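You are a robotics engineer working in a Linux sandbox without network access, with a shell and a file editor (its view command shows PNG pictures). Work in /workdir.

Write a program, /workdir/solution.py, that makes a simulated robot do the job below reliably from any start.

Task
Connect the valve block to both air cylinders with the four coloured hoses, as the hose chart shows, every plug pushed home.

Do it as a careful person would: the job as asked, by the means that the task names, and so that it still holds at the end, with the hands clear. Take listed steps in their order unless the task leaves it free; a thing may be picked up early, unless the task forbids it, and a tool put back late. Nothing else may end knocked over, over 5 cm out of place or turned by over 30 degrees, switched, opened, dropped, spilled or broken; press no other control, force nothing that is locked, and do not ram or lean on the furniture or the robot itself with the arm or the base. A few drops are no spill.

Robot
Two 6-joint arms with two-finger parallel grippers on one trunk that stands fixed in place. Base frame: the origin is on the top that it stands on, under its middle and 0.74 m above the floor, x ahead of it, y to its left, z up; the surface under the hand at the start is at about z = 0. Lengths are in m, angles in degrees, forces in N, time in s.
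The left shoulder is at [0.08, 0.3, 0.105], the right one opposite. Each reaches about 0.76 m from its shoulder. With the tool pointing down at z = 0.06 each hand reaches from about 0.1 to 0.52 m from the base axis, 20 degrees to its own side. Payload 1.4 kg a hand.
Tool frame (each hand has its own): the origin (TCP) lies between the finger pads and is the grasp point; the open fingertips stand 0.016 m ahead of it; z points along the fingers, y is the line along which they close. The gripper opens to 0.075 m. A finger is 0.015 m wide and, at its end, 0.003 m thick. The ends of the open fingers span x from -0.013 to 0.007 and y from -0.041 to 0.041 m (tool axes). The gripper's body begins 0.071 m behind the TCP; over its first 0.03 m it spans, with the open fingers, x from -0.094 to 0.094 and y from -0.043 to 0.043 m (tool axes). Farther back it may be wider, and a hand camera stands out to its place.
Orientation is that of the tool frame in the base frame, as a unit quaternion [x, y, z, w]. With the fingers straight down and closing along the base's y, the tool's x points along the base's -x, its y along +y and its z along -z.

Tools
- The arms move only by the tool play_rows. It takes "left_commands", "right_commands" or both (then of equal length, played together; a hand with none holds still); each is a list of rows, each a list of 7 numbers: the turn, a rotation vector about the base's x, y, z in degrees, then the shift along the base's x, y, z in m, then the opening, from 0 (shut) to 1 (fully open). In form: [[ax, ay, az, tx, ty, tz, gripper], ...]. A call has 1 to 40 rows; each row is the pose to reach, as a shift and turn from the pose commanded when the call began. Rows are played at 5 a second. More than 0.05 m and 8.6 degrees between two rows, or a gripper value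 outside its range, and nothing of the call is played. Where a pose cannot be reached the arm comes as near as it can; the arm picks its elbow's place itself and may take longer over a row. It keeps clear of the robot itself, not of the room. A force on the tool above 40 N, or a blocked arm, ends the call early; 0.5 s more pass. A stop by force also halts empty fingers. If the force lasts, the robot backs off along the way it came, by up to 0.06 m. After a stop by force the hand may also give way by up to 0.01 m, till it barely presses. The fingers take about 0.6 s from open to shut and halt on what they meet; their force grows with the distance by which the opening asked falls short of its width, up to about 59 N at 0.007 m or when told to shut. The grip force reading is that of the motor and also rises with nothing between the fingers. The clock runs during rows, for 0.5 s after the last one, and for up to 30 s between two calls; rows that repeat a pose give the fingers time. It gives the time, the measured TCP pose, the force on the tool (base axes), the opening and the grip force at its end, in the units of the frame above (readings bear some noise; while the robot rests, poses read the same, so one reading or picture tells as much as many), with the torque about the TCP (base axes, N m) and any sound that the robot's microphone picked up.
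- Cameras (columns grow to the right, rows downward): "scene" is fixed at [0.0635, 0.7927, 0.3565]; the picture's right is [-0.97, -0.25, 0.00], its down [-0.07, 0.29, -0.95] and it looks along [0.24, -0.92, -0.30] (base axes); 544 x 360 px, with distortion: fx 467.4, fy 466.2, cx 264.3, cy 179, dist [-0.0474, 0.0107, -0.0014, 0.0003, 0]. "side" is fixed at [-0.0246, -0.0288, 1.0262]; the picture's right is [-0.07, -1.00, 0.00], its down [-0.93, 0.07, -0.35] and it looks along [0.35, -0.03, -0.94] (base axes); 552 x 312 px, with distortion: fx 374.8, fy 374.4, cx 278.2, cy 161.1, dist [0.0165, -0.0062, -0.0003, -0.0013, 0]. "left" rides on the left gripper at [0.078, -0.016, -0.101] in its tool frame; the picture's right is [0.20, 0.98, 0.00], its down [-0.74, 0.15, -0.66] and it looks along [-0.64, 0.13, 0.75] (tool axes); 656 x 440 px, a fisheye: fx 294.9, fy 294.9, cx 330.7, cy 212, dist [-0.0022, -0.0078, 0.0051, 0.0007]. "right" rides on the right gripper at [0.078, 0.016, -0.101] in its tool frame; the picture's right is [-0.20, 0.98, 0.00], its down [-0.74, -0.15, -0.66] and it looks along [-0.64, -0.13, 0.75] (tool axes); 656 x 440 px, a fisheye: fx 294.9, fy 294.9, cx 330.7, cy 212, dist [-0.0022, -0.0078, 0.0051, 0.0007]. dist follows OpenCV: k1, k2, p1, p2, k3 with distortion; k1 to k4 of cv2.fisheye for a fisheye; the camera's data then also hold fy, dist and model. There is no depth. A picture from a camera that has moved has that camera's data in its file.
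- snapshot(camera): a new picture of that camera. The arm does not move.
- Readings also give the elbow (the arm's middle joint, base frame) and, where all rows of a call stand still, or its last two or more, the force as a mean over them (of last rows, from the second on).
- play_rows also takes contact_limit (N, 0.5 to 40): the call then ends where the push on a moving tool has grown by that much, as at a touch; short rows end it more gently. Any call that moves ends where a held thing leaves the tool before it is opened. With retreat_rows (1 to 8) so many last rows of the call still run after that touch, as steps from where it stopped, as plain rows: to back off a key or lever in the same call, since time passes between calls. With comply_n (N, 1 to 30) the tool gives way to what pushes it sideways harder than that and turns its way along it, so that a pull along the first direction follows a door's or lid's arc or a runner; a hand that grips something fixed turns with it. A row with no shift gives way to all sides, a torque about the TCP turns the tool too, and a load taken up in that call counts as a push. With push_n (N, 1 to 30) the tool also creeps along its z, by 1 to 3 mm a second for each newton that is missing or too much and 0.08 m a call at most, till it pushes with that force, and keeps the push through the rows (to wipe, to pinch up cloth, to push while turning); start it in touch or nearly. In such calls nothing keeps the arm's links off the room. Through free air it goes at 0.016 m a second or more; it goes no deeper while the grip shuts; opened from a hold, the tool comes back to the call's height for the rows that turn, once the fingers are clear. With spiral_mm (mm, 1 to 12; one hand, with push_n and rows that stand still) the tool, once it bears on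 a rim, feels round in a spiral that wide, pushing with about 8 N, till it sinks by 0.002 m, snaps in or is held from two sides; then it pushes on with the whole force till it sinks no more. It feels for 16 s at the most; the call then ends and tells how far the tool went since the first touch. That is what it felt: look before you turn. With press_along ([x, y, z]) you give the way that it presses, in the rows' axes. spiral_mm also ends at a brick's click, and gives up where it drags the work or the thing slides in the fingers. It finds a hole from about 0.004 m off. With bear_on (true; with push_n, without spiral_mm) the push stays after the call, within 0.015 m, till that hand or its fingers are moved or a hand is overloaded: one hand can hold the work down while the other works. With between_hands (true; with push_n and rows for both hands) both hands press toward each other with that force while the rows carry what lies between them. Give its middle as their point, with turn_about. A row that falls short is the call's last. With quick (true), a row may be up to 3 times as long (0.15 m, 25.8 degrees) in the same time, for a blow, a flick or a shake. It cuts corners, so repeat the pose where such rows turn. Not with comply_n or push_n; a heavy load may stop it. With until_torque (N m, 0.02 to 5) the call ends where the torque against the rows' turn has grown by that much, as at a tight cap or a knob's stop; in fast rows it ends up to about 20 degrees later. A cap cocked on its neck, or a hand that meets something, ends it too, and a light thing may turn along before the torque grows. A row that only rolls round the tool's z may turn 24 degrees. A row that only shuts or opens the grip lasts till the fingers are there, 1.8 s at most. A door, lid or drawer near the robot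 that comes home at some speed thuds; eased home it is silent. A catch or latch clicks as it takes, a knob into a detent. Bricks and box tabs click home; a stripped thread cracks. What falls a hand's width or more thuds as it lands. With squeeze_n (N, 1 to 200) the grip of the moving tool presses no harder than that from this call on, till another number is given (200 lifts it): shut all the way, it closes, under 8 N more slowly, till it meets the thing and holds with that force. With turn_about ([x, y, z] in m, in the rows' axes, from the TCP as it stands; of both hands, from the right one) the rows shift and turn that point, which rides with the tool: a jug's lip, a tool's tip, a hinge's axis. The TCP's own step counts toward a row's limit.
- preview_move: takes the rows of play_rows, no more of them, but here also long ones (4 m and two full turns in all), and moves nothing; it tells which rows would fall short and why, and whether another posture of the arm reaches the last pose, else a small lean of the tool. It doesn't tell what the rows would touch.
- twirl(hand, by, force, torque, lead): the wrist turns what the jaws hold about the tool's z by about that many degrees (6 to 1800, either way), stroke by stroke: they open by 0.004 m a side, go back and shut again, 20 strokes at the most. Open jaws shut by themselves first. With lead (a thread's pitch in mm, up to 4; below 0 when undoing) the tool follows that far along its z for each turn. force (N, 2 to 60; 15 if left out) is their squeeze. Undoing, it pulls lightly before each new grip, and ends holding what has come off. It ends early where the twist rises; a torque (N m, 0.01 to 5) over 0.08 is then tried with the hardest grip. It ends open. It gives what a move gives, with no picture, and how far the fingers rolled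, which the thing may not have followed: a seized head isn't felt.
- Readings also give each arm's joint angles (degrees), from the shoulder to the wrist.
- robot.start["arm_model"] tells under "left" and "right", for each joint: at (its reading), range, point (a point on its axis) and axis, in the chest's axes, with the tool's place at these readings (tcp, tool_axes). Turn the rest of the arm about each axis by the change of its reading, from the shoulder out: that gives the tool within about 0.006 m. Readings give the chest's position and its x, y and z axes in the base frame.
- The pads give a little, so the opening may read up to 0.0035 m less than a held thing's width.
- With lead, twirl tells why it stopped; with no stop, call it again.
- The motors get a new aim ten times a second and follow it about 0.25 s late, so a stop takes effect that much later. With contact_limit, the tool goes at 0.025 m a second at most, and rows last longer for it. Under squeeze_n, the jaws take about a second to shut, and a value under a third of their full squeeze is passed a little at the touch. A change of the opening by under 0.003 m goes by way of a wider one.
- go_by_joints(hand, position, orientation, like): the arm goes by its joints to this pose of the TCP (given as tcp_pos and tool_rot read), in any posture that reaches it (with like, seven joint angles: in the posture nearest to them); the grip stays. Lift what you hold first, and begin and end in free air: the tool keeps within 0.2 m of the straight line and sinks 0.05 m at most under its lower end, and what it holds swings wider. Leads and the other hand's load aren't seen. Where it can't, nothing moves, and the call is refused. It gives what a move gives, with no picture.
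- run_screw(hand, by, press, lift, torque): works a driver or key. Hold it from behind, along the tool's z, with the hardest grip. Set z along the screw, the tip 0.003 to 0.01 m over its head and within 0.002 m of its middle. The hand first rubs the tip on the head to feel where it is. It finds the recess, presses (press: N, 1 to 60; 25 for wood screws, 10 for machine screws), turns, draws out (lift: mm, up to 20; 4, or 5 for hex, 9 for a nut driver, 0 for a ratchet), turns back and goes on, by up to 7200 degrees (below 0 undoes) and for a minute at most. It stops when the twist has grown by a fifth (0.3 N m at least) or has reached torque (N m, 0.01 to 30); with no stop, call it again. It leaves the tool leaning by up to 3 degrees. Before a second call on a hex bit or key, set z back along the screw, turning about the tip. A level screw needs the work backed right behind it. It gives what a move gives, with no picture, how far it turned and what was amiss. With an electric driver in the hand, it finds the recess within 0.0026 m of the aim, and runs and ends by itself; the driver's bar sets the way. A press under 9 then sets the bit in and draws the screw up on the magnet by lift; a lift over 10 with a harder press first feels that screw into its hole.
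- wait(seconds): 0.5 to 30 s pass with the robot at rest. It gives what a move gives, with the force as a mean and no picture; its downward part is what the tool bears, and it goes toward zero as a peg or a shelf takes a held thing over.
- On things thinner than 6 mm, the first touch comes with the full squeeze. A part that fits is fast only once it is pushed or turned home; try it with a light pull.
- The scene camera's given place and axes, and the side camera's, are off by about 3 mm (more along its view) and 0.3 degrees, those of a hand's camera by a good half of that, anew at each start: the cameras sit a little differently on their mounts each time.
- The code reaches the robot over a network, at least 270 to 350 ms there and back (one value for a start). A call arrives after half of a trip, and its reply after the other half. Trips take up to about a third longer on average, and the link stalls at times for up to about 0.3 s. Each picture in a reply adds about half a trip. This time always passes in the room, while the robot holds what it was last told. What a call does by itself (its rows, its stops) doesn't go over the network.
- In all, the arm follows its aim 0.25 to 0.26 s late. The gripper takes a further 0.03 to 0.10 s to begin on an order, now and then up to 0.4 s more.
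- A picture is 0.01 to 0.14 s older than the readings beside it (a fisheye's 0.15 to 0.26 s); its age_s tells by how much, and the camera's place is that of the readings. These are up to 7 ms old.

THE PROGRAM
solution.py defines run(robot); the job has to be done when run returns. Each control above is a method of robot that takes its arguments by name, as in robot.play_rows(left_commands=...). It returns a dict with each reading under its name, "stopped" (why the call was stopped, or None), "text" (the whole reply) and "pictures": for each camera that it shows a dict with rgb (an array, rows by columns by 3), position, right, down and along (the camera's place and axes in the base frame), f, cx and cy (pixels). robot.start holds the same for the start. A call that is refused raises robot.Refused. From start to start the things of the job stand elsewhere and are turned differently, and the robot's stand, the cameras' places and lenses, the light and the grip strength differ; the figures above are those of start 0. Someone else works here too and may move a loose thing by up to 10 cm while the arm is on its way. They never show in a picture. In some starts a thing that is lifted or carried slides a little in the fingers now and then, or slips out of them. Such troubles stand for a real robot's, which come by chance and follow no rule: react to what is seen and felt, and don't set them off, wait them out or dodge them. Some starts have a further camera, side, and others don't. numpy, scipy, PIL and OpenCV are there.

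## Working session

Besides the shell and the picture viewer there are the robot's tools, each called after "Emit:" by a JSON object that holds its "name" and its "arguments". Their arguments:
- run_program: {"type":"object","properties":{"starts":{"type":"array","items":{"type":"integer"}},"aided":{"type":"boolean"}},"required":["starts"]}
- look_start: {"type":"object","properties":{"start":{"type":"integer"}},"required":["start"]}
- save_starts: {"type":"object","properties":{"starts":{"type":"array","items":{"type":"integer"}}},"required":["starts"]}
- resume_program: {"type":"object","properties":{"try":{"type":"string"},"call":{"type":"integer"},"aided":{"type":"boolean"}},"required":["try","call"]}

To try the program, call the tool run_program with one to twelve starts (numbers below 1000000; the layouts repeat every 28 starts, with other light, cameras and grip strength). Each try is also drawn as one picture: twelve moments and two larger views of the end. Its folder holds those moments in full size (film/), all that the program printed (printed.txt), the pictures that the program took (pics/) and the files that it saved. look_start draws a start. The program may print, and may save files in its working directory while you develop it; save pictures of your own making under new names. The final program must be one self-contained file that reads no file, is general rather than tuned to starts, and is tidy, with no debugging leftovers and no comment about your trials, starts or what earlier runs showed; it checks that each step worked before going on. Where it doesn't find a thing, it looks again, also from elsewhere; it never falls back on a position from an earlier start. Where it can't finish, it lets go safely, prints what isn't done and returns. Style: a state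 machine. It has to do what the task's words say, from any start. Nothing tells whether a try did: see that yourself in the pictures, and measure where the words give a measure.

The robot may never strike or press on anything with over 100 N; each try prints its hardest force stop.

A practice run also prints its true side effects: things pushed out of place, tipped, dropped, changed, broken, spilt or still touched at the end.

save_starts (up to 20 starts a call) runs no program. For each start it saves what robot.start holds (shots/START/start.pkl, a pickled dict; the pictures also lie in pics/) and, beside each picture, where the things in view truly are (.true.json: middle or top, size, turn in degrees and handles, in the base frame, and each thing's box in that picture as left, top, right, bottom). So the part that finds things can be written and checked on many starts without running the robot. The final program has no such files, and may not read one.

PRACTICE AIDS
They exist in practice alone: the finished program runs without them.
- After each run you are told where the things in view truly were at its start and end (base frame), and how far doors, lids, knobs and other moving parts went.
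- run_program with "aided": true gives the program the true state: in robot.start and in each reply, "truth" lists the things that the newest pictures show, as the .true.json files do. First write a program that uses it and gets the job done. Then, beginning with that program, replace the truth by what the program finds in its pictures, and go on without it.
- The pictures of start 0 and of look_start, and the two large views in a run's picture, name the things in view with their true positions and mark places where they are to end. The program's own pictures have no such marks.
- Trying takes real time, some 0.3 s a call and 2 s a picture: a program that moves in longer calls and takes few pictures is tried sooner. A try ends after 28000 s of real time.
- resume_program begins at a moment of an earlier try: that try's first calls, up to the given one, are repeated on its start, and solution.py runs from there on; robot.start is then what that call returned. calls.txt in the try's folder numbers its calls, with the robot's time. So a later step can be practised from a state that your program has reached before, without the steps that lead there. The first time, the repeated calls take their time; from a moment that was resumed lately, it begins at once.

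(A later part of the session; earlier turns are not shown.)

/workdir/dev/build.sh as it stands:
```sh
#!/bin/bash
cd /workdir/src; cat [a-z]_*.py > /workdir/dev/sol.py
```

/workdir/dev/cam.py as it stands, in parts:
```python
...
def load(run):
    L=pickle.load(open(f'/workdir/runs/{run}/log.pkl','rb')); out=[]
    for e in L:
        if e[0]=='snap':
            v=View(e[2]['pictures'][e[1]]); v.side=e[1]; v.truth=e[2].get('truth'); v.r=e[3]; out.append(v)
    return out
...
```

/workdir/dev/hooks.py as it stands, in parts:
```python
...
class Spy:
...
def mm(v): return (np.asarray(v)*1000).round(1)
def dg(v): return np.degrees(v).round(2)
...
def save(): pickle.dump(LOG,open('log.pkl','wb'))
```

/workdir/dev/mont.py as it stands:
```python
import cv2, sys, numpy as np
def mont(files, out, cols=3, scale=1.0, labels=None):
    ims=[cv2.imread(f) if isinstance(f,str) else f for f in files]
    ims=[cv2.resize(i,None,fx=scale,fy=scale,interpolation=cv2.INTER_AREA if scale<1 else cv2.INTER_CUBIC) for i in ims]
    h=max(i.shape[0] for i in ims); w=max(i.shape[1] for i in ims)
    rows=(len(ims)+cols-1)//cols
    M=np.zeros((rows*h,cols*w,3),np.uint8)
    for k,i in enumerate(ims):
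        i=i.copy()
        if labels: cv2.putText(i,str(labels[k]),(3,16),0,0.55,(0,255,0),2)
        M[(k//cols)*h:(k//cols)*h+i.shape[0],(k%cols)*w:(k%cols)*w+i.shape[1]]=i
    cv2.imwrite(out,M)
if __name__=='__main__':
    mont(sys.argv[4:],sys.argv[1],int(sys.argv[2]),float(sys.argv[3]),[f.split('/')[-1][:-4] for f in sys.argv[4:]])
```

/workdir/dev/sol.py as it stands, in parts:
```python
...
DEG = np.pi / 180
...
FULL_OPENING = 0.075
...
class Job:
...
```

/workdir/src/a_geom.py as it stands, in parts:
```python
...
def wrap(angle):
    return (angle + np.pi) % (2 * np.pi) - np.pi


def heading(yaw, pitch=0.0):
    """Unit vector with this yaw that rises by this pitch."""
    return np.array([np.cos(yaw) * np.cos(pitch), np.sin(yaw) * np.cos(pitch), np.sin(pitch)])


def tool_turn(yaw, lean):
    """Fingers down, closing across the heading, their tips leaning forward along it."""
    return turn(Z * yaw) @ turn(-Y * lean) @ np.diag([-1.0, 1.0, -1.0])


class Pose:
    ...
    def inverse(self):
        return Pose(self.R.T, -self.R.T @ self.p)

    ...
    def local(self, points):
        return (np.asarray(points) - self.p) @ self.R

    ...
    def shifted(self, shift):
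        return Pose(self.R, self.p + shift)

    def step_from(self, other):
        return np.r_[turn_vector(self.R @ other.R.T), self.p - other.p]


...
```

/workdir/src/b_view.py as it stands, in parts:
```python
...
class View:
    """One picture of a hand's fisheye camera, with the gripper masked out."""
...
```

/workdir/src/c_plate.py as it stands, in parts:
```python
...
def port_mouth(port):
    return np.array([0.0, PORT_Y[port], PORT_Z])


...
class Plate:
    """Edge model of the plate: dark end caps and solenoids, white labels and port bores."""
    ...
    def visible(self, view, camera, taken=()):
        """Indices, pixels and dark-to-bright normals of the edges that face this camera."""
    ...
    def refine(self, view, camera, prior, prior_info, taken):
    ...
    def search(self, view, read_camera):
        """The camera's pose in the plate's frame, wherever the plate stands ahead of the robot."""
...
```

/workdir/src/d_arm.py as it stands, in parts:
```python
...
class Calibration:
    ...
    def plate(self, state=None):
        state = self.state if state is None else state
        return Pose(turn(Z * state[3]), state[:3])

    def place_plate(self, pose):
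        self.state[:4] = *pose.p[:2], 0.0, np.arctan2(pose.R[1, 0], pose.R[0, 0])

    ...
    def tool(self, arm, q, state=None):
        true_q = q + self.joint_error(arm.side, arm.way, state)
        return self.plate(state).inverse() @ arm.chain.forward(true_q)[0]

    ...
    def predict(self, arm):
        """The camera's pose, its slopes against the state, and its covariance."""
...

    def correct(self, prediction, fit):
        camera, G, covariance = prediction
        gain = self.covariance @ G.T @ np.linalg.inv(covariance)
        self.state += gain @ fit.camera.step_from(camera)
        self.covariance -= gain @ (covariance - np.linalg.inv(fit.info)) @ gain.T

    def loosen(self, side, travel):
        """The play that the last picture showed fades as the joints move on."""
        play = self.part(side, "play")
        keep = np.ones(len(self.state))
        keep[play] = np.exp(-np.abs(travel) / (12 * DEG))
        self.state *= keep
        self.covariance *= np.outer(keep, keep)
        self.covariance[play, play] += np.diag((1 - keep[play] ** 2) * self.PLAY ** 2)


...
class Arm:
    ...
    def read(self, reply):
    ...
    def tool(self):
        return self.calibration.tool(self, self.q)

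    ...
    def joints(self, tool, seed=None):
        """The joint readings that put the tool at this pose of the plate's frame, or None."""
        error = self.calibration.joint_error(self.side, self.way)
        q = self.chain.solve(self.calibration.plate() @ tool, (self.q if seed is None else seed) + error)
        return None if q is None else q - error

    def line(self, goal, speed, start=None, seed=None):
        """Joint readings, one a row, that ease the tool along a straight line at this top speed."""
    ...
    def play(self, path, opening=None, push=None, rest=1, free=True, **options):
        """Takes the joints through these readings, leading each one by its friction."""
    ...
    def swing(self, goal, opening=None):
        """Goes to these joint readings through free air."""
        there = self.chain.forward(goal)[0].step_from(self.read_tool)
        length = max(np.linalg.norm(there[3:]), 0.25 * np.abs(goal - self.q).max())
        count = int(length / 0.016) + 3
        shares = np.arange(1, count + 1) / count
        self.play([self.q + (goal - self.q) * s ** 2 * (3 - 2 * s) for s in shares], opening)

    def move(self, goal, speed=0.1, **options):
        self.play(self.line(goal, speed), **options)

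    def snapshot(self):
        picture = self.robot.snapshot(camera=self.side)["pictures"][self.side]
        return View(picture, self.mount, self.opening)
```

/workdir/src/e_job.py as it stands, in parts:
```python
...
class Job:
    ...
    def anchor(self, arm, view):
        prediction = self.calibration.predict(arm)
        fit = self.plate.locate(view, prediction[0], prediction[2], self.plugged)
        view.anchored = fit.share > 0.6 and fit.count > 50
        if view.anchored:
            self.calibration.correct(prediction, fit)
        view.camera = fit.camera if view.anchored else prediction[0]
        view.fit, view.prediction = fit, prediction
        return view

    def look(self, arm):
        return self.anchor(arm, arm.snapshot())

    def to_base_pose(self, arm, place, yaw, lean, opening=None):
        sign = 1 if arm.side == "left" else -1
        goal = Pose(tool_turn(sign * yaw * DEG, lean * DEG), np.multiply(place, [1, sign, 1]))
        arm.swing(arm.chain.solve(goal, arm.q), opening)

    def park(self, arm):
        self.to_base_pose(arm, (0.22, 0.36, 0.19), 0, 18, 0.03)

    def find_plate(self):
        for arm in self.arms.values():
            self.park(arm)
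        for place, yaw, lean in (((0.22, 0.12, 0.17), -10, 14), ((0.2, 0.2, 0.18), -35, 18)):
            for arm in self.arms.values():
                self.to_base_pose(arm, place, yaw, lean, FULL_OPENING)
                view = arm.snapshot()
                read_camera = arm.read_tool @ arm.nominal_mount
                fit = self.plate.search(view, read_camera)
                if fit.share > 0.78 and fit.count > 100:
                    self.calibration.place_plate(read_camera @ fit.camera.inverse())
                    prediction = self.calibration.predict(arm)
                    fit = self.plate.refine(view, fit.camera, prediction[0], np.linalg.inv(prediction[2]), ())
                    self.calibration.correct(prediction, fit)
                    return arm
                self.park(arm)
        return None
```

View /workdir/start0/pics/000_side.png

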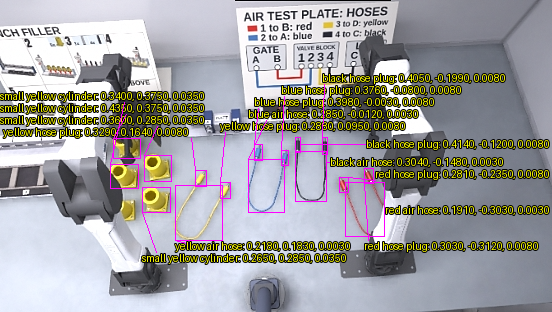

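```bash
cd /workdir; ls runs; ls dev; cat shots/0/pics/000_side.true.json | head -80; cat dev/cam.py
```

```text
003_start0
004_start0
005_start1
005_start10
005_start12
005_start14
005_start16
005_start17
005_start21
005_start22
005_start3
005_start4
005_start6
005_start8
006_start2
007_start2
__pycache__
arm.py
ba0.pkl
ba0.py
base.py
build.sh
cam.py
e1.py
fing.py
hooks.py
kin.py
mont.py
poses.pkl
poses2.pkl
side0.png
side12.png
side24.png
sol.py
t1.py
t2.py
t3.py
t4.py
t5.py
tri.py
trk.py
z.png
zoom.py
{"time_s": 0.0, "things": [{"name": "yellow air hose", "centre": [0.218, 0.183, 0.003], "corners": [[0.156, 0.184, 0.002], [0.266, 0.108, 0.007], [0.308, 0.177, 0.007], [0.185, 0.233, 0.002]], "top_z": 0.007, "box": [175, 185, 222, 240]}, {"name": "yellow hose plug", "centre": [0.329, 0.164, 0.008], "size": [0.015, 0.015, 0.042], "yaw": -121.0, "tilt": 90, "foot_top_z": [0.0, 0.015], "box": [195, 170, 206, 186]}, {"name": "yellow hose plug", "centre": [0.288, 0.095, 0.008], "size": [0.015, 0.015, 0.042], "yaw": -121.0, "tilt": 90, "foot_top_z": [0.0, 0.015], "box": [220, 182, 230, 198]}, {"name": "blue air hose", "centre": [0.285, -0.012, 0.003], "corners": [[0.222, -0.019, 0.002], [0.352, -0.073, 0.007], [0.374, 0.004, 0.007], [0.241, 0.027, 0.002]], "top_z": 0.007, "box": [248, 159, 284, 212]}, {"name": "blue hose plug", "centre": [0.398, -0.003, 0.008], "size": [0.015, 0.015, 0.042], "yaw": -106.0, "tilt": 90, "foot_top_z": [0.0, 0.015], "box": [254, 144, 262, 160]}, {"name": "blue hose plug", "centre": [0.376, -0.08, 0.008], "size": [0.015, 0.015, 0.042], "yaw": -106.0, "tilt": 90, "foot_top_z": [0.0, 0.015], "box": [281, 150, 288, 165]}, {"name": "black air hose", "centre": [0.304, -0.148, 0.003], "corners": [[0.245, -0.169, 0.002], [0.38, -0.196, 0.007], [0.389, -0.117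, 0.007], [0.25, -0.118, 0.002]], "top_z": 0.007, "box": [295, 151, 326, 201]}, {"name": "black hose plug", "centre": [0.414, -0.12, 0.008], "size": [0.015, 0.015, 0.042], "yaw": -97.0, "tilt": 90, "foot_top_z": [0.0, 0.015], "box": [295, 137, 300, 152]}, {"name": "black hose plug", "centre": [0.405, -0.199, 0.008], "size": [0.015, 0.015, 0.042], "yaw": -97.0, "tilt": 90, "foot_top_z": [0.0, 0.015], "box": [322, 137, 327, 154]}, {"name": "red air hose", "centre": [0.191, -0.303, 0.003], "corners": [[0.136, -0.284, 0.002], [0.149, -0.346, 0.002], [0.279, -0.319, 0.007], [0.257, -0.242, 0.007]], "top_z": 0.007, "box": [345, 182, 384, 236]}, {"name": "red hose plug", "centre": [0.281, -0.235, 0.008], "size": [0.015, 0.015, 0.042], "yaw": -74.0, "tilt": 90, "foot_top_z": [0.0, 0.015], "box": [339, 177, 348, 192]}, {"name": "red hose plug", "centre": [0.303, -0.312, 0.008], "size": [0.015, 0.015, 0.042], "yaw": -74.0, "tilt": 90, "foot_top_z": [0.0, 0.015], "box": [364, 168, 373, 183]}, {"name": "small yellow cylinder", "centre": [0.36, 0.285, 0.035], "size": [0.056, 0.056, 0.07], "yaw": -83.0, "tilt": 0, "foot_top_z": [0.0, 0.07], "box": [144, 155, 171, 181]}, {"name": "small yellow cylinder", "centre": [0.435, 0.375, 0.035], "size": [0.056, 0.056, 0.07], "yaw": -88.0, "tilt": 0, "foot_top_z": [0.0, 0.07], "box": [113, 138, 140, 158]}, {"name": "small yellow cylinder", "centre": [0.34, 0.375, 0.035], "size": [0.056, 0.056, 0.07], "yaw": -93.0, "tilt": 0, "foot_top_z": [0.0, 0.07], "box": [110, 164, 138, 188]}, {"name": "small yellow cylinder", "centre": [0.265, 0.285, 0.035], "size": [0.056, 0.056, 0.07], "yaw": -96.0, "tilt": 0, "foot_top_z": [0.0, 0.07], "box": [142, 187, 170, 212]}]}import numpy as np, cv2, pickle
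from kin import rot, log
class View:
    def __init__(s,pic):
        s.rgb=pic['rgb']; s.f=np.array([pic['f'],pic.get('fy',pic['f'])]); s.c=np.array([pic['cx'],pic['cy']]); s.k=np.array(pic['dist'],float)
        s.fish=pic['model']=='fisheye'
        U,_,V=np.linalg.svd(np.array([pic['right'],pic['down'],pic['along']]).T); s.R=U@V; s.p=np.array(pic['position'],float)
    def pix(s,X):
        X=np.asarray(X,float)
        if s.fish:
            r=np.hypot(X[...,0],X[...,1])+1e-12; th=np.arctan2(r,X[...,2]); t2=th*th; k=s.k
            d=th*(1+t2*(k[0]+t2*(k[1]+t2*(k[2]+t2*k[3]))))
            return X[...,:2]*(d/r)[...,None]*s.f+s.c
        x=X[...,0]/X[...,2]; y=X[...,1]/X[...,2]; r2=x*x+y*y; k=s.k; g=1+r2*(k[0]+r2*(k[1]+r2*k[4]))
        return np.stack([x*g+2*k[2]*x*y+k[3]*(r2+2*x*x),y*g+k[2]*(r2+2*y*y)+2*k[3]*x*y],-1)*s.f+s.c
    def proj(s,P,R=None,p=None):
        R=s.R if R is None else R; p=s.p if p is None else p
        return s.pix((np.asarray(P)-p)@R)
    def ray(s,uv):
        m=(np.asarray(uv,float)-s.c)/s.f; d=np.hypot(m[...,0],m[...,1])+1e-12; th=d.copy(); k=s.k
        for _ in range(5):
            t2=th*th; th=d/(1+t2*(k[0]+t2*(k[1]+t2*(k[2]+t2*k[3]))))
        return np.concatenate([m*(np.sin(th)/d)[...,None],np.cos(th)[...,None]],-1)
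def load(run):
    L=pickle.load(open(f'/workdir/runs/{run}/log.pkl','rb')); out=[]
    for e in L:
        if e[0]=='snap':
            v=View(e[2]['pictures'][e[1]]); v.side=e[1]; v.truth=e[2].get('truth'); v.r=e[3]; out.append(v)
    return out
def plugs(truth):
    return [(t['name'].split()[0],np.array(t['centre']),t['yaw']+90,t['tilt']) for t in truth if 'plug' in t['name']]
```

```bash
cd /workdir; cat >> dev/hooks.py <<'EOF'
def checkpoint(job,name,**extra):
    r=job.robot; job.robot=None
    for a in job.arms.values(): a.robot=None
    pickle.dump((job,r.n,r.truth,extra),open('/workdir/dev/ck_%s.pkl'%name,'wb')); job.robot=r
    for a in job.arms.values(): a.robot=r
    print('CHECKPOINT',name,'call',r.n)
def restore(robot,name):
    job,n,truth,extra=pickle.load(open('/workdir/dev/ck_%s.pkl'%name,'rb')); job.robot=robot; robot.n=n; robot.truth=truth
    for a in job.arms.values(): a.robot=robot
    return job,extra
def true_plugs(job,colour=None):
    P=job.calibration.plate(); yaw=job.calibration.state[3]
    return [(t['name'].split()[0],P.local(np.array(t['centre'])),wrap(np.radians(t['yaw']+90)-yaw),t['tilt']) for t in job.robot.truth if 'plug' in t['name'] and (colour is None or t['name'].startswith(colour))]
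EOF
cat > solution.py <<'EOF'
import sys; sys.path.insert(0,'/workdir/dev')
from hooks import *
def settle(arm,goal,n=4,tol=0.0005):
    for k in range(n):
        e=goal.step_from(arm.tool); print('   err',dg(e[:3]),mm(e[3:]),arm.force)
        if np.linalg.norm(e[3:])<tol: break
        arm.move(goal,0.03)
def run(robot):
    robot=Spy(robot); job=Job(robot)
    job.find_plate(); job.park(job.arms['left']); arm=job.arms['right']
    print('plate',job.calibration.state[:4])
    for p,yaw,lean in (((-0.2,-0.05,0.13),10,15),((-0.14,-0.1,0.1),-15,25),((-0.12,0.0,0.09),20,25)):
        arm.swing(arm.joints(Pose(tool_turn(yaw*DEG,lean*DEG),p)),0.03); job.look(arm)
    c,p,h,_=min(true_plugs(job,'blue'),key=lambda t:t[1][1]); print(c,mm(p),dg(h))
    g=Pose(tool_turn(h,25*DEG),p*[1,1,0]-0.0106*heading(h)+Z*0.0185)
    arm.swing(arm.joints(g.shifted(Z*0.05))); job.look(arm)
    arm.move(g.shifted(Z*0.02)); job.look(arm)
    arm.move(g,0.04); settle(arm,g,3,0.001); job.look(arm)
    checkpoint(job,'a0',g=g)
    arm.play([],0.0,rest=4); print('grip',arm.opening,arm.reply['right_finger_force'],arm.force); job.look(arm)
    print(true_plugs(job,'blue'),arm.tool.p)
    arm.move(g.shifted(Z*0.06)); job.look(arm); print('grip',arm.opening,arm.reply['right_finger_force'],arm.force)
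    print(true_plugs(job,'blue'),arm.tool.p)
    pre=Pose(tool_turn(0,25*DEG),port_mouth('2')+[-0.0106-0.021-0.015,0,0.011])
    arm.move(pre.shifted([-0.02,0,0.03])); job.look(arm)
    arm.move(pre); settle(arm,pre,3); job.look(arm)
    print(true_plugs(job,'blue'),arm.tool.p)
    checkpoint(job,'a1',pre=pre)
    save()
EOF
bash dev/build.sh
```

```text
(no output)
```

Emit:
{"name": "run_program", "arguments": {"starts": [0], "aided": true}}

```text
start 0: the program ran to its end; ended at 64 s after 28 calls; force stops 0; side effects: air blue hose b is still touched; picture: runs/008_start0/film.png
truly, at the start (base frame, m): yellow air hose middle [0.218, 0.183, 0.003]; yellow hose plug middle [0.329, 0.164, 0.008], turned -121.0 degrees; yellow hose plug middle [0.288, 0.095, 0.008], turned -121.0 degrees; blue air hose middle [0.285, -0.012, 0.003]; blue hose plug middle [0.398, -0.003, 0.008], turned -106.0 degrees; blue hose plug middle [0.376, -0.08, 0.008], turned -106.0 degrees; black air hose middle [0.304, -0.148, 0.003]; black hose plug middle [0.414, -0.12, 0.008], turned -97.0 degrees; black hose plug middle [0.405, -0.199, 0.008], turned -97.0 degrees; red air hose middle [0.191, -0.303, 0.003]; red hose plug middle [0.281, -0.235, 0.008], turned -74.0 degrees; red hose plug middle [0.303, -0.312, 0.008], turned -74.0 degrees; small yellow cylinder middle [0.36, 0.285, 0.035], turned -83.0 degrees; small yellow cylinder middle [0.435, 0.375, 0.035], turned -88.0 degrees; small yellow cylinder middle [0.34, 0.375, 0.035], turned -93.0 degrees; small yellow cylinder middle [0.265, 0.285, 0.035], turned -96.0 degrees
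truly, at the end (base frame, m): yellow air hose middle [0.218, 0.183, 0.003]; yellow hose plug middle [0.329, 0.164, 0.008], turned -121.0 degrees; yellow hose plug middle [0.288, 0.095, 0.008], turned -121.0 degrees; blue air hose middle [0.313, -0.036, 0.012]; blue hose plug middle [0.399, -0.001, 0.008], turned -101.0 degrees; blue hose plug middle [0.433, -0.056, 0.036], turned -87.0 degrees; black air hose middle [0.304, -0.148, 0.003]; black hose plug middle [0.414, -0.12, 0.008], turned -97.0 degrees; black hose plug middle [0.405, -0.199, 0.008], turned -97.0 degrees; red air hose middle [0.191, -0.303, 0.003]; red hose plug middle [0.281, -0.235, 0.008], turned -74.0 degrees; red hose plug middle [0.303, -0.312, 0.008], turned -74.0 degrees; small yellow cylinder middle [0.245, 0.375, 0.035], turned -86.0 degrees; small yellow cylinder middle [0.265, 0.285, 0.035], turned -96.0 degrees; small yellow cylinder middle [0.34, 0.375, 0.035], turned -93.0 degrees; small yellow cylinder middle [0.36, 0.285, 0.035], turned -83.0 degrees
plate [ 0.47199277 -0.07227318 -0.00012063  0.07162817]
  look 0 right 132 0.5 innov [ 0.37 -1.48  5.37] [ 10.  -11.2   5.4]
  look 1 right 135 0.46 innov [-0.01 -0.63  5.77] [13.3 -4.1  7.1]
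  look 2 right 160 0.54 innov [ 0.42 -1.05  4.99] [10.7 -4.8  5.4]
blue [-96.3  -0.8   8.1] -20.1
  look 3 right 121 0.48 innov [-1.1  -1.17  1.49] [ 9.3 10.3  2.6]
  look 4 right 93 0.47 innov [-0.7  -1.14  1.55] [ 7.7 11.2  1.8]
   err [ 0.16  0.04 -0.19] [-0.3 -0.1  0.3] [-0.7 -0.2  1.4]
  look 5 right 75 0.44 innov [-0.39 -0.2   5.53] [1.3 2.1 6.8]
CHECKPOINT a0 call 17
grip 0.0135 58.7 [0.8 0.  2.3]
  look 6 right 73 0.56 innov [-1.41 -2.51  0.61] [11.4 14.7 -3.2]
[('blue', array([-0.06884537,  0.07439099,  0.00812063]), np.float64(-0.350880854337841), 90), ('blue', array([-0.09622804,  0.00016034,  0.00712063]), np.float64(-0.350880854337841), 90)] [-0.10585287  0.00295634  0.01782058]
  look 7 right 146 0.52 innov [-0.47 -1.32  4.38] [8.9 4.8 2.2]
grip 0.0135 59.6 [-1.2 -0.8 -3.2]
[('blue', array([-0.06863067,  0.0773833 ,  0.00812063]), np.float64(-0.350880854337841), 90), ('blue', array([-0.09936349, -0.00161983,  0.06412063]), np.float64(-0.3683341468577841), 90)] [-0.10700756  0.00083341  0.0751209 ]
  look 8 right 147 0.49 innov [ 0.27 -0.87  4.89] [5.5 7.5 6.9]
   err [ 0.15 -0.63  0.15] [ 2.1  0.6 -0.6] [-3.6 -1.6 -0.9]
   err [-0.07  0.21  0.21] [-0.9  0.7 -0.5] [ 1.1  1.3 -1.1]
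   err [ 0.07 -0.16 -0.46] [ 1.1 -1.3  0.3] [-1.7 -2.6 -0.2]
  look 9 right 135 0.45 innov [ 0.16 -0.62  4.82] [ 6.6 10.   5.2]
[('blue', array([-0.0677048 ,  0.07631429,  0.00812063]), np.float64(-0.2636143917381242), 90), ('blue', array([-0.03772816,  0.01902205,  0.03612063]), np.float64(-0.019268296458918144), 90)] [-0.04623613  0.01782739  0.0472214 ]
CHECKPOINT a1 call 28
```

```bash
cd /workdir; cat > dev/show.py <<'EOF'
import sys; sys.path.insert(0,'/workdir/dev')
from hooks import *
from mont import *
def getlog(run): return pickle.load(open(f'/workdir/runs/{run}/log.pkl','rb'))
def mkview(e):
    v=View(e['pic'],e['mount'],e['opening']); v.camera=e['camera']; v.anchored=e['anchored']; return v
def overlay(v,s=2,cam=None,gam=0.7):
    im=(255*(v.rgb/255)**gam).astype(np.uint8); im=cv2.resize(im,None,fx=s,fy=s,interpolation=cv2.INTER_CUBIC)
    i,px,n=Plate().visible(v,cam or v.camera)
    for p in px: cv2.circle(im,tuple(((p+0.5)*s-0.5).round().astype(int)),1,(0,255,0),-1)
    return im
def grid(ims,cols,out):
    h=max(i.shape[0] for i in ims); w=max(i.shape[1] for i in ims); rows=(len(ims)+cols-1)//cols
    G=np.zeros((rows*h,cols*w,3),np.uint8)
    for k,i in enumerate(ims): G[k//cols*h:k//cols*h+i.shape[0],k%cols*w:k%cols*w+i.shape[1]]=i
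    cv2.imwrite(out,G[...,::-1])
if __name__=='__main__':
    L=getlog(sys.argv[1]); idx=[int(a) for a in sys.argv[2:]] or range(len(L))
    grid([overlay(mkview(L[i]),1) for i in idx],2 if len(idx)<=4 else 3,'/workdir/dev/z.png')
EOF
sed -i 's/^from mont import \*$//' dev/show.py; python3 dev/show.py 008_start0 0 1 2 9; ls runs/008_start0/pics; grep -n "snapshot" runs/008_start0/calls.txt | head -3
```

```text
000_left.json
000_left.png
000_right.json
000_right.png
000_scene.json
000_scene.png
000_side.json
000_side.png
006_left.json
006_left.png
010_right.json
010_right.png
013_right.json
013_right.png
015_right.json
015_right.png
018_right.json
018_right.png
020_right.json
020_right.png
023_right.json
023_right.png
025_right.json
025_right.png
028_right.json
028_right.png
030_right.json
030_right.png
036_right.json
036_right.png
4:4 14.4 s snapshot
7:7 27.2 s snapshot
9:9 31.1 s snapshot
```

View /workdir/dev/z.png

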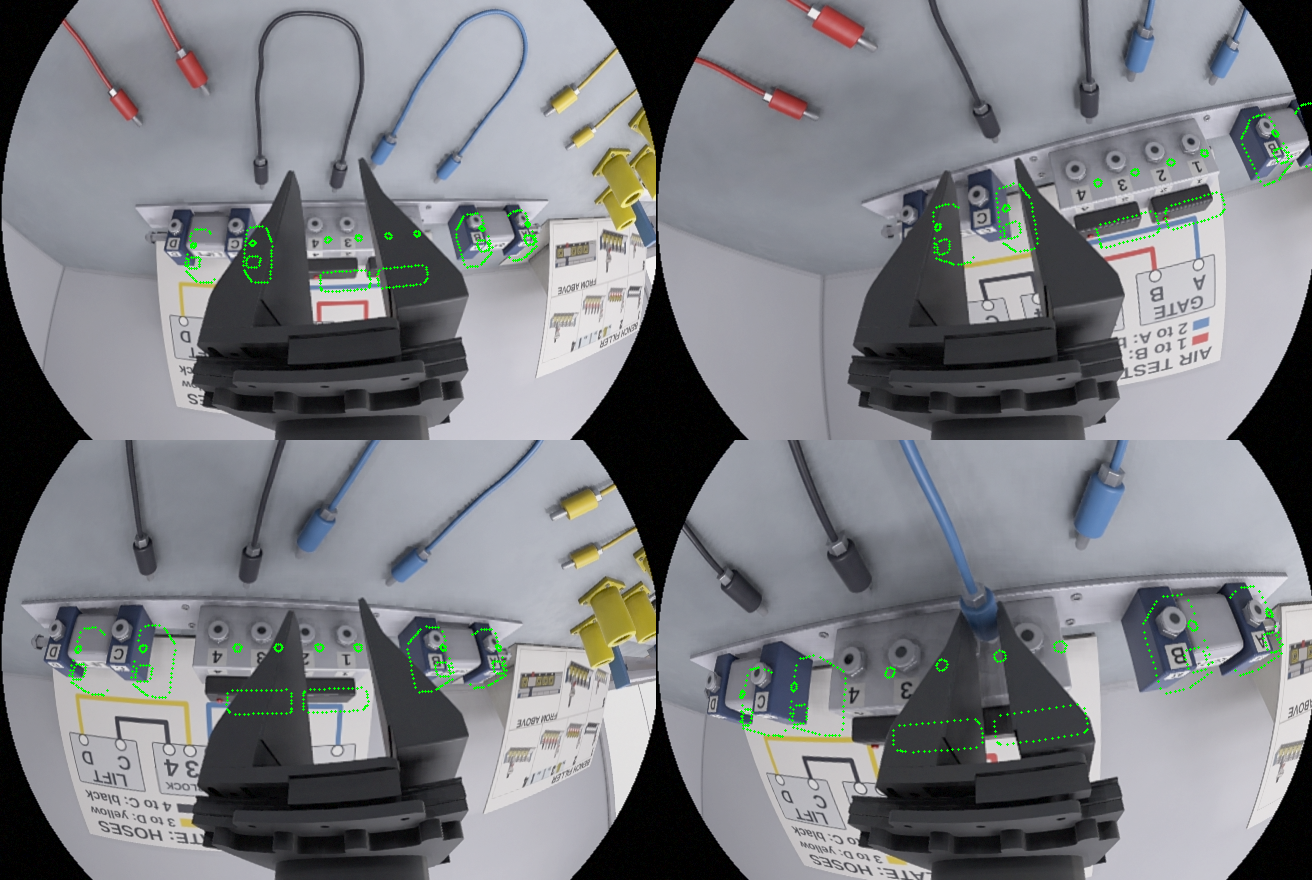

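```bash
cd /workdir; python3 - <<'EOF'
import re
s=open('src/d_arm.py').read()
old=s[s.index("    def correct(self, prediction, fit):"):s.index("    def loosen(self")]
new='''    def correct(self, arm, fit):
        before = self.state.copy()
        for _ in range(2):
            camera, G, covariance = self.predict(arm)
            gain = self.covariance @ G.T @ np.linalg.inv(covariance)
            self.state = before + gain @ (fit.camera.step_from(camera) + G @ (self.state - before))
        self.covariance -= gain @ (covariance - np.linalg.inv(fit.info)) @ gain.T

'''
s=s.replace(old,new); open('src/d_arm.py','w').write(s)
s=open('src/e_job.py').read()
s=s.replace("self.calibration.correct(prediction, fit)\n        view.camera","self.calibration.correct(arm, fit)\n        view.camera")
s=s[:s.index("    def find_plate(self):")]+'''    def find_plate(self, arm, first):
        for place, yaw, lean in (((0.22, 0.12, 0.17), -10, 14), ((0.2, 0.2, 0.18), -35, 18), ((0.2, 0.05, 0.18), -20, 18)):
            self.to_base_pose(arm, place, yaw, lean, FULL_OPENING)
            view = arm.snapshot()
            read_camera = arm.read_tool @ arm.nominal_mount
            fit = self.plate.search(view, read_camera)
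            if fit.share > 0.78 and fit.count > 100:
                if first:
                    self.calibration.place_plate(read_camera @ fit.camera.inverse())
                camera, _, covariance = self.calibration.predict(arm)
                self.calibration.correct(arm, self.plate.refine(view, fit.camera, camera, np.linalg.inv(covariance), ()))
                return True
        return False
'''
open('src/e_job.py','w').write(s)
s=open('solution.py').read()
s=s.replace("job.find_plate(); job.park(job.arms['left']); arm=job.arms['right']","job.park(job.arms['left']); arm=job.arms['right']; print(job.find_plate(arm,True))")
open('solution.py','w').write(s)
EOF
bash dev/build.sh
```

```text
(no output)
```

Emit:
{"name": "run_program", "arguments": {"starts": [0], "aided": true}}

```text
start 0: the program ran to its end; ended at 54 s after 29 calls; force stops 0; side effects: air blue hose b is still touched; picture: runs/009_start0/film.png
truly, at the start (base frame, m): yellow air hose middle [0.218, 0.183, 0.003]; yellow hose plug middle [0.329, 0.164, 0.008], turned -121.0 degrees; yellow hose plug middle [0.288, 0.095, 0.008], turned -121.0 degrees; blue air hose middle [0.285, -0.012, 0.003]; blue hose plug middle [0.398, -0.003, 0.008], turned -106.0 degrees; blue hose plug middle [0.376, -0.08, 0.008], turned -106.0 degrees; black air hose middle [0.304, -0.148, 0.003]; black hose plug middle [0.414, -0.12, 0.008], turned -97.0 degrees; black hose plug middle [0.405, -0.199, 0.008], turned -97.0 degrees; red air hose middle [0.191, -0.303, 0.003]; red hose plug middle [0.281, -0.235, 0.008], turned -74.0 degrees; red hose plug middle [0.303, -0.312, 0.008], turned -74.0 degrees; small yellow cylinder middle [0.36, 0.285, 0.035], turned -83.0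 degrees; small yellow cylinder middle [0.435, 0.375, 0.035], turned -88.0 degrees; small yellow cylinder middle [0.34, 0.375, 0.035], turned -93.0 degrees; small yellow cylinder middle [0.265, 0.285, 0.035], turned -96.0 degrees
truly, at the end (base frame, m): yellow air hose middle [0.218, 0.183, 0.003]; yellow hose plug middle [0.329, 0.164, 0.008], turned -121.0 degrees; yellow hose plug middle [0.288, 0.095, 0.008], turned -121.0 degrees; blue air hose middle [0.306, -0.038, 0.012]; blue hose plug middle [0.399, 0.0, 0.008], turned -100.0 degrees; blue hose plug middle [0.421, -0.072, 0.037], turned -90.0 degrees; black air hose middle [0.304, -0.148, 0.003]; black hose plug middle [0.414, -0.12, 0.008], turned -97.0 degrees; black hose plug middle [0.405, -0.199, 0.008], turned -97.0 degrees; red air hose middle [0.191, -0.303, 0.003]; red hose plug middle [0.281, -0.235, 0.008], turned -74.0 degrees; red hose plug middle [0.303, -0.312, 0.008], turned -74.0 degrees; small yellow cylinder middle [0.245, 0.375, 0.035], turned -86.0 degrees; small yellow cylinder middle [0.265, 0.285, 0.035], turned -96.0 degrees; small yellow cylinder middle [0.34, 0.375, 0.035], turned -93.0 degrees; small yellow cylinder middle [0.36, 0.285, 0.035], turned -83.0 degrees
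True
plate [ 0.45635401 -0.08957617 -0.00028698  0.01492282]
  look 0 right 232 0.97 innov [0.1  0.14 0.13] [0.4 0.8 1.4]
  look 1 right 235 0.94 innov [0.29 0.05 0.26] [0.  0.  0.4]
  look 2 right 261 0.92 innov [-0.16  0.23 -0.16] [-0.6 -0.1 -0.1]
blue [-80.4  13.7   8.8] -15.83
  look 3 right 225 0.91 innov [-0.03  0.05 -0.06] [ 0.5 -0.2  0.1]
  look 4 right 173 0.88 innov [-0.11  0.12  0.04] [-0.7 -0.4 -0.3]
   err [0.05 0.2  0.01] [-1.1 -0.  -1.3] [ 0.4 -0.2  1.8]
   err [ 0.05  0.35 -0.12] [-0.8 -0.2 -1.2] [0.4 0.  4.2]
   err [0.01 0.17 0.04] [-0.8 -0.3 -1. ] [0.  0.6 3.6]
  look 5 right 121 0.85 innov [-0.09 -0.03 -0.03] [-0.  -0.3  0. ]
CHECKPOINT a0 call 18
grip 0.0134 58.9 [0.1 1.5 4.4]
  look 6 right 142 0.87 innov [-0.02 -0.01 -0.02] [ 0.  -0.1 -0. ]
[('blue', array([-0.0584238 ,  0.09041355,  0.00901655]), np.float64(-0.2775141502962253), 90), ('blue', array([-0.08029337,  0.01537542,  0.00801655]), np.float64(-0.2600608577762822), 90)] [-0.0898282   0.0159507   0.01940616]
  look 7 right 241 0.9 innov [-0.01  0.18  0.09] [-0.3  0.2 -0.5]
grip 0.0134 59.6 [-0.8  0.6 -1.9]
[('blue', array([-0.05840225,  0.09046591,  0.00909388]), np.float64(-0.2780221627111792), 90), ('blue', array([-0.08231117,  0.01643644,  0.05909388]), np.float64(-0.2780221627111792), 89)] [-0.09156503  0.01627386  0.07038438]
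  look 8 right 274 0.94 innov [0.1  0.   0.22] [-0.2  0.6 -0. ]
   err [ 0.11 -0.36 -0.04] [1.2 0.5 0.3] [-0.8  0.3  1.7]
   err [ 0.04  0.12 -0.05] [-0.3  0.6  1. ] [ 1.3  0.7 -0.7]
   err [ 0.28 -0.4   0.18] [2.1 1.  0.9] [-2.9 -2.6 -1. ]
  look 9 right 259 0.91 innov [-0.05  0.04 -0.15] [ 0.2 -0.4 -0.3]
[('blue', array([-0.05791793,  0.09338932,  0.00929614]), np.float64(-0.17158437597843212), 90), ('blue', array([-0.03570574,  0.0214545 ,  0.03829614]), np.float64(0.0029485492210010733), 90)] [-0.04586558  0.01833511  0.04834061]
CHECKPOINT a1 call 29
```

```bash
cd /workdir; python3 dev/show.py 009_start0 5 6 8 9
```

```text
(no output)
```

View /workdir/dev/z.png

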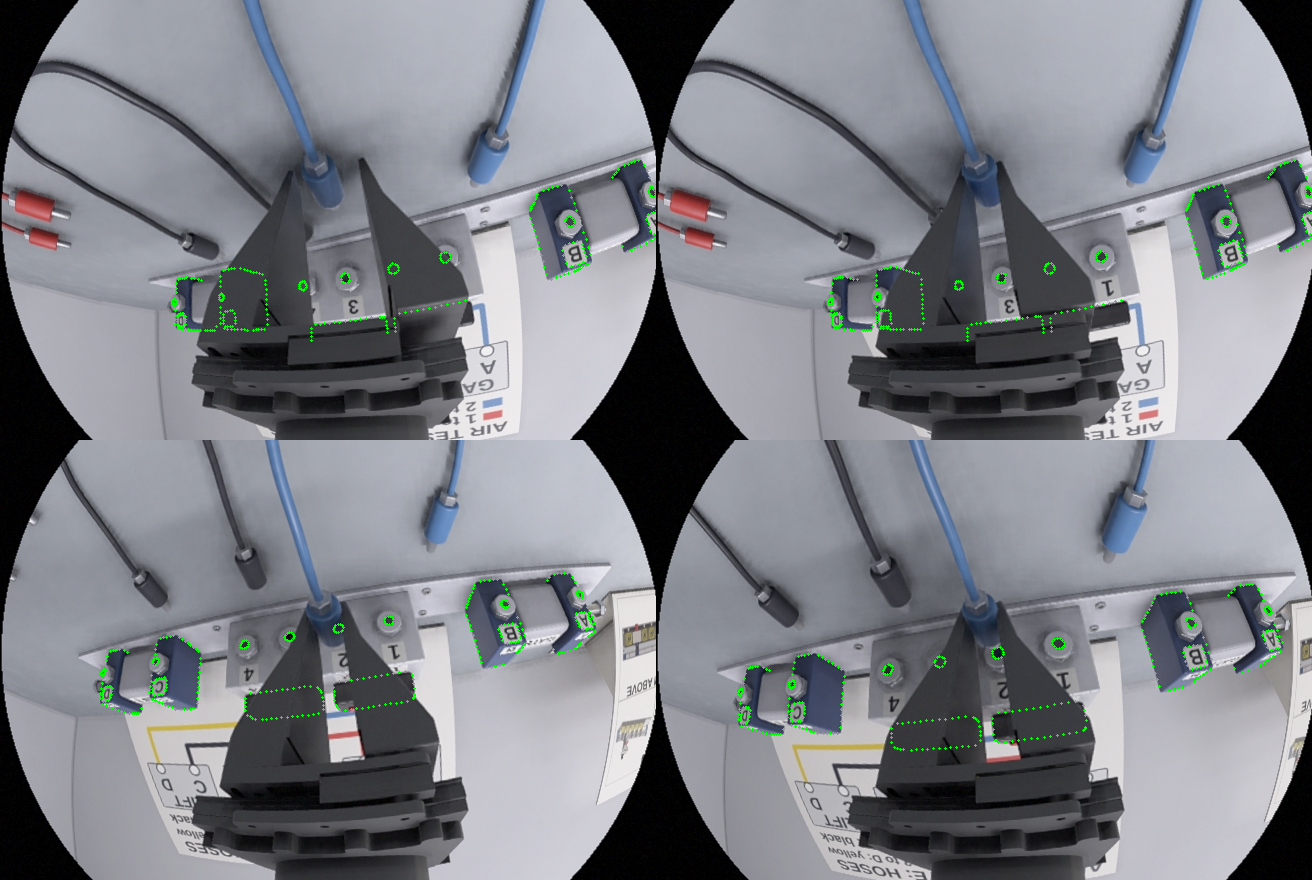

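```bash
cd /workdir; cat > dev/crop.py <<'EOF'
from show import *
def crop(v,c=(325,185),r=70,s=4,gam=0.6):
    im=(255*(v.rgb/255)**gam).astype(np.uint8)[c[1]-r:c[1]+r,c[0]-r:c[0]+r]
    return cv2.resize(im,None,fx=s,fy=s,interpolation=cv2.INTER_CUBIC)
if __name__=='__main__':
    L=getlog(sys.argv[1]); idx=[int(a) for a in sys.argv[2:]] or range(len(L))
    grid([crop(mkview(L[i]),r=60,s=3) for i in idx],min(4,len(idx)),'/workdir/dev/z.png')
EOF
cd dev; python3 crop.py 009_start0 5 6 7 9
```

```text
(no output)
```

View /workdir/dev/z.png

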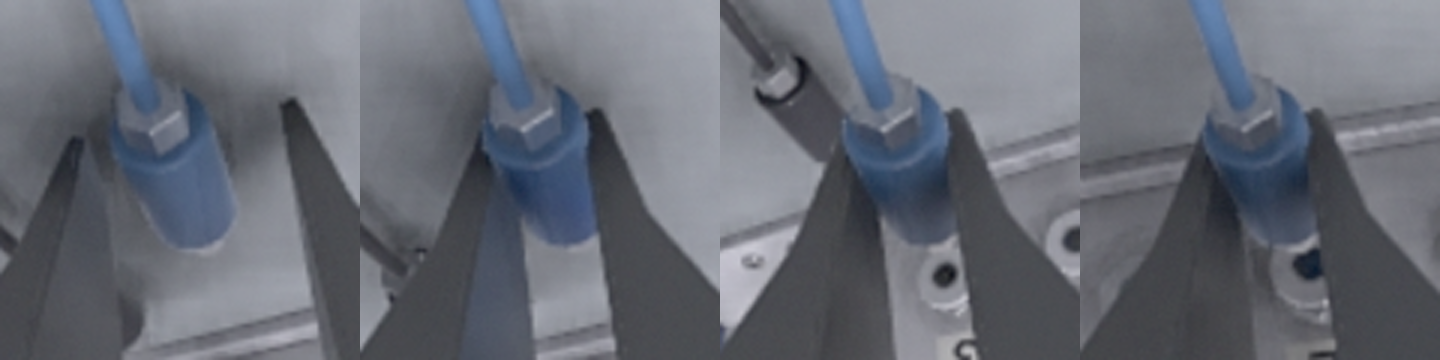

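```bash
cd /workdir; cat > solution.py <<'EOF'
import sys; sys.path.insert(0,'/workdir/dev')
from hooks import *
def run(robot):
    robot=Spy(robot); job,ex=restore(robot,'a1'); arm=job.arms['right']; pre=ex['pre']
    q=arm.q; start=arm.tool
    for k in range(1,23):
        goal=pre.shifted(X*0.002*k)
        path=arm.line(goal,0.02,start=start,seed=q); start=goal; q=path[-1]
        arm.play(path,free=False,rest=1)
        e=arm.tool.step_from(pre); print(k*2,dg(e[:3]),mm(e[3:]),arm.force,arm.reply['right_moment'],arm.opening,dg(q-arm.q))
        if k in (8,12,16,22): job.look(arm); print([(mm(p),dg(h),t) for c,p,h,t in true_plugs(job,'blue')])
        if abs(arm.force[0])>30: break
    checkpoint(job,'a2',pre=pre)
    save()
EOF
```

```text
(no output)
```

Emit:
{"name": "resume_program", "arguments": {"try": "009_start0", "call": 29, "aided": true}}

```text
start 0: the program ran to its end; ended at 89 s after 26 calls; force stops 0; side effects: air blue hose b is still touched; picture: runs/010_start0/film.png
truly, at the start (base frame, m): yellow air hose middle [0.218, 0.183, 0.003]; yellow hose plug middle [0.329, 0.164, 0.008], turned -121.0 degrees; yellow hose plug middle [0.288, 0.095, 0.008], turned -121.0 degrees; blue air hose middle [0.285, -0.012, 0.003]; blue hose plug middle [0.398, -0.003, 0.008], turned -106.0 degrees; blue hose plug middle [0.376, -0.08, 0.008], turned -106.0 degrees; black air hose middle [0.304, -0.148, 0.003]; black hose plug middle [0.414, -0.12, 0.008], turned -97.0 degrees; black hose plug middle [0.405, -0.199, 0.008], turned -97.0 degrees; red air hose middle [0.191, -0.303, 0.003]; red hose plug middle [0.281, -0.235, 0.008], turned -74.0 degrees; red hose plug middle [0.303, -0.312, 0.008], turned -74.0 degrees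; small yellow cylinder middle [0.36, 0.285, 0.035], turned -83.0 degrees; small yellow cylinder middle [0.435, 0.375, 0.035], turned -88.0 degrees; small yellow cylinder middle [0.34, 0.375, 0.035], turned -93.0 degrees; small yellow cylinder middle [0.265, 0.285, 0.035], turned -96.0 degrees
truly, at the end (base frame, m): yellow air hose middle [0.218, 0.183, 0.003]; yellow hose plug middle [0.329, 0.164, 0.008], turned -121.0 degrees; yellow hose plug middle [0.288, 0.095, 0.008], turned -121.0 degrees; blue air hose middle [0.319, -0.049, 0.014]; blue hose plug middle [0.401, 0.001, 0.008], turned -94.0 degrees; blue hose plug middle [0.441, -0.072, 0.037], turned -89.0 degrees; black air hose middle [0.304, -0.148, 0.003]; black hose plug middle [0.414, -0.12, 0.008], turned -97.0 degrees; black hose plug middle [0.405, -0.199, 0.008], turned -97.0 degrees; red air hose middle [0.191, -0.303, 0.003]; red hose plug middle [0.281, -0.235, 0.008], turned -74.0 degrees; red hose plug middle [0.303, -0.312, 0.008], turned -74.0 degrees; small yellow cylinder middle [0.245, 0.375, 0.035], turned -86.0 degrees; small yellow cylinder middle [0.265, 0.285, 0.035], turned -96.0 degrees; small yellow cylinder middle [0.34, 0.375, 0.035], turned -93.0 degrees; hose chart middle [0.631, -0.183, 0.133], turned -91.0 degrees
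 0.01, -0.05] 0.0134 [-0.07  0.18 -0.25  0.11  0.    0.1 ]
  look 0 right 255 0.88 innov [0.04 0.13 0.12] [-0.5  0.1 -0.2]
[(array([-56.2,  93.3,   9.4]), np.float64(-5.77), 90), (array([-21.9,  21.5,  37.4]), np.float64(0.23), 90)]
18 [0.05 0.25 0.29] [15.2  0.1 -0.5] [-3.8 -2.2 -0.7] [0.07, -0.08, 0.01] 0.0134 [-0.13  0.33 -0.55  0.05  0.22  0.08]
20 [-0.29  0.6   0.21] [16.2  0.1 -0.2] [-5.1 -3.4 -1.4] [0.05, -0.08, -0.03] 0.0134 [-0.25  0.1  -0.06 -0.72  0.07 -0.07]
22 [-0.57  0.93  0.39] [16.8 -0.1  0.1] [-3.6 -0.8  0.1] [-0.01, -0.11, 0.02] 0.0134 [-0.35  0.05  0.17 -1.31  0.06  0.02]
24 [-0.6   1.07  0.5 ] [17.2 -0.   0.2] [-4.7 -0.9  0. ] [0.01, -0.11, -0.01] 0.0134 [-0.46  0.23 -0.04 -1.4   0.1   0.  ]
  look 1 right 262 0.89 innov [-0.04  0.09  0.03] [-0.5  0.1 -0.1]
[(array([-56.3,  93.5,   9.4]), np.float64(-5.7), 90), (array([-20. ,  21.7,  37.4]), np.float64(0.3), 89)]
26 [-0.77  1.48  0.6 ] [17.3 -0.1  0.2] [-5.  -2.2  1.1] [0.0, -0.12, -0.06] 0.0134 [-0.55  0.21  0.08 -1.96  0.18 -0.02]
28 [-0.91  1.84  0.69] [17.5 -0.3  0.3] [-6.3 -1.8 -0.5] [0.04, -0.11, -0.08] 0.0134 [-0.63  0.24  0.13 -2.42  0.26 -0.03]
30 [-0.85  2.17  0.94] [18.2 -0.8  0.4] [-9.2 -2.6 -1.6] [0.02, -0.15, 0.02] 0.0133 [-0.56  0.35  0.04 -2.64  0.58  0.2 ]
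32 [-0.83  2.42  0.83] [18.4 -0.8  0.5] [-6.3 -0.6  1.2] [-0.02, -0.15, -0.01] 0.0133 [-0.64  0.5  -0.11 -2.88  0.65 -0.04]
  look 2 right 265 0.9 innov [-0.04  0.02  0.16] [-0.3  0.4  0.1]
[(array([-56.5,  93.8,   9.4]), np.float64(-5.58), 90), (array([-19. ,  22.1,  38.4]), np.float64(1.42), 88)]
34 [-0.85  2.88  0.94] [18.6 -0.1  1. ] [-7.3 -2.1  0.3] [-0.01, -0.12, -0.09] 0.0133 [-0.75  0.41  0.21 -3.52  0.88 -0.11]
36 [-0.77  3.01  1.07] [19.2 -0.3  1.3] [-7.  -1.5  0.6] [-0.08, -0.07, -0.04] 0.0133 [-0.76  0.66 -0.08 -3.53  1.04 -0.04]
38 [-0.82  3.01  1.29] [21.2 -0.4  1.3] [-7.  -1.1  1.5] [0.01, -0.14, -0.02] 0.0133 [-0.75  0.67 -0.1  -3.51  1.08  0.19]
40 [-0.88  3.57  1.52] [21.4 -0.4  1.6] [-8.6 -1.8  1.1] [0.03, -0.16, -0.02] 0.0133 [-0.77  0.6   0.16 -4.18  1.38  0.31]
42 [-0.94  3.81  1.27] [21.6 -0.3  1.8] [-7.8 -1.   2.2] [-0.02, -0.19, 0.0] 0.0133 [-0.88  0.7   0.11 -4.54  1.32 -0.06]
44 [-1.19  4.25  1.34] [21.8 -0.3  1.8] [-8.3 -1.2  1.9] [0.0, -0.21, -0.03] 0.0133 [-1.    0.56  0.39 -5.21  1.32 -0.11]
  look 3 right 268 0.91 innov [-0.01  0.09  0.02] [-0.5  0.1  0. ]
[(array([-56.7,  94.9,   9.5]), np.float64(-3.53), 90), (array([-16.1,  22.3,  38.5]), np.float64(1.47), 86)]
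CHECKPOINT a2 call 55
```

```bash
cd /workdir; head -12 runs/010_start0/printed.txt; cd dev; python3 crop.py 010_start0
```

```text
2 [ 0.13 -0.03  0.09] [ 1.2 -0.   0.6] [-2.4 -0.9 -0.8] [-0.01, -0.03, -0.03] 0.0134 [-0.03  0.27 -0.27  0.04  0.1   0.03]
4 [ 0.03 -0.    0.2 ] [ 2.3 -0.8  1. ] [-0.8  0.8 -0.5] [-0.04, -0.02, -0.09] 0.0134 [-0.03  0.49 -0.47  0.04  0.03  0.15]
6 [-0.14 -0.12 -0.08] [ 5.4 -0.8  0.9] [-3.5 -1.5 -0.3] [0.02, -0.01, 0.02] 0.0134 [-0.05  0.26 -0.17 -0.09 -0.21 -0.05]
8 [0.01 0.08 0.06] [ 7.9 -0.9  0.9] [-4.1 -2.1 -1.5] [0.0, -0.06, 0.01] 0.0134 [ 0.13  0.13  0.04 -0.2   0.18  0.16]
10 [0.03 0.   0.19] [ 9.3 -0.2  0. ] [-3.  -1.9 -1.3] [0.01, -0.05, 0.01] 0.0134 [-0.01  0.17 -0.24  0.13  0.03  0.16]
12 [ 0.03 -0.11  0.19] [11.  -0.3  0.6] [-2.2 -1.4 -0.7] [-0.02, 0.0, -0.04] 0.0134 [-0.06  0.36 -0.41  0.19  0.01  0.14]
14 [0.2  0.19 0.22] [12.8  0.6 -0.1] [-3.9 -1.8 -0.6] [0.0, -0.03, -0.04] 0.0134 [-0.03  0.11 -0.16  0.02  0.38  0.08]
16 [ 0.03 -0.    0.19] [15.1  0.2  0.1] [-3.4 -1.  -0.1] [0.01, 0.01, -0.05] 0.0134 [-0.07  0.18 -0.25  0.11  0.    0.1 ]
  look 0 right 255 0.88 innov [0.04 0.13 0.12] [-0.5  0.1 -0.2]
[(array([-56.2,  93.3,   9.4]), np.float64(-5.77), 90), (array([-21.9,  21.5,  37.4]), np.float64(0.23), 90)]
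18 [0.05 0.25 0.29] [15.2  0.1 -0.5] [-3.8 -2.2 -0.7] [0.07, -0.08, 0.01] 0.0134 [-0.13  0.33 -0.55  0.05  0.22  0.08]
20 [-0.29  0.6   0.21] [16.2  0.1 -0.2] [-5.1 -3.4 -1.4] [0.05, -0.08, -0.03] 0.0134 [-0.25  0.1  -0.06 -0.72  0.07 -0.07]
```

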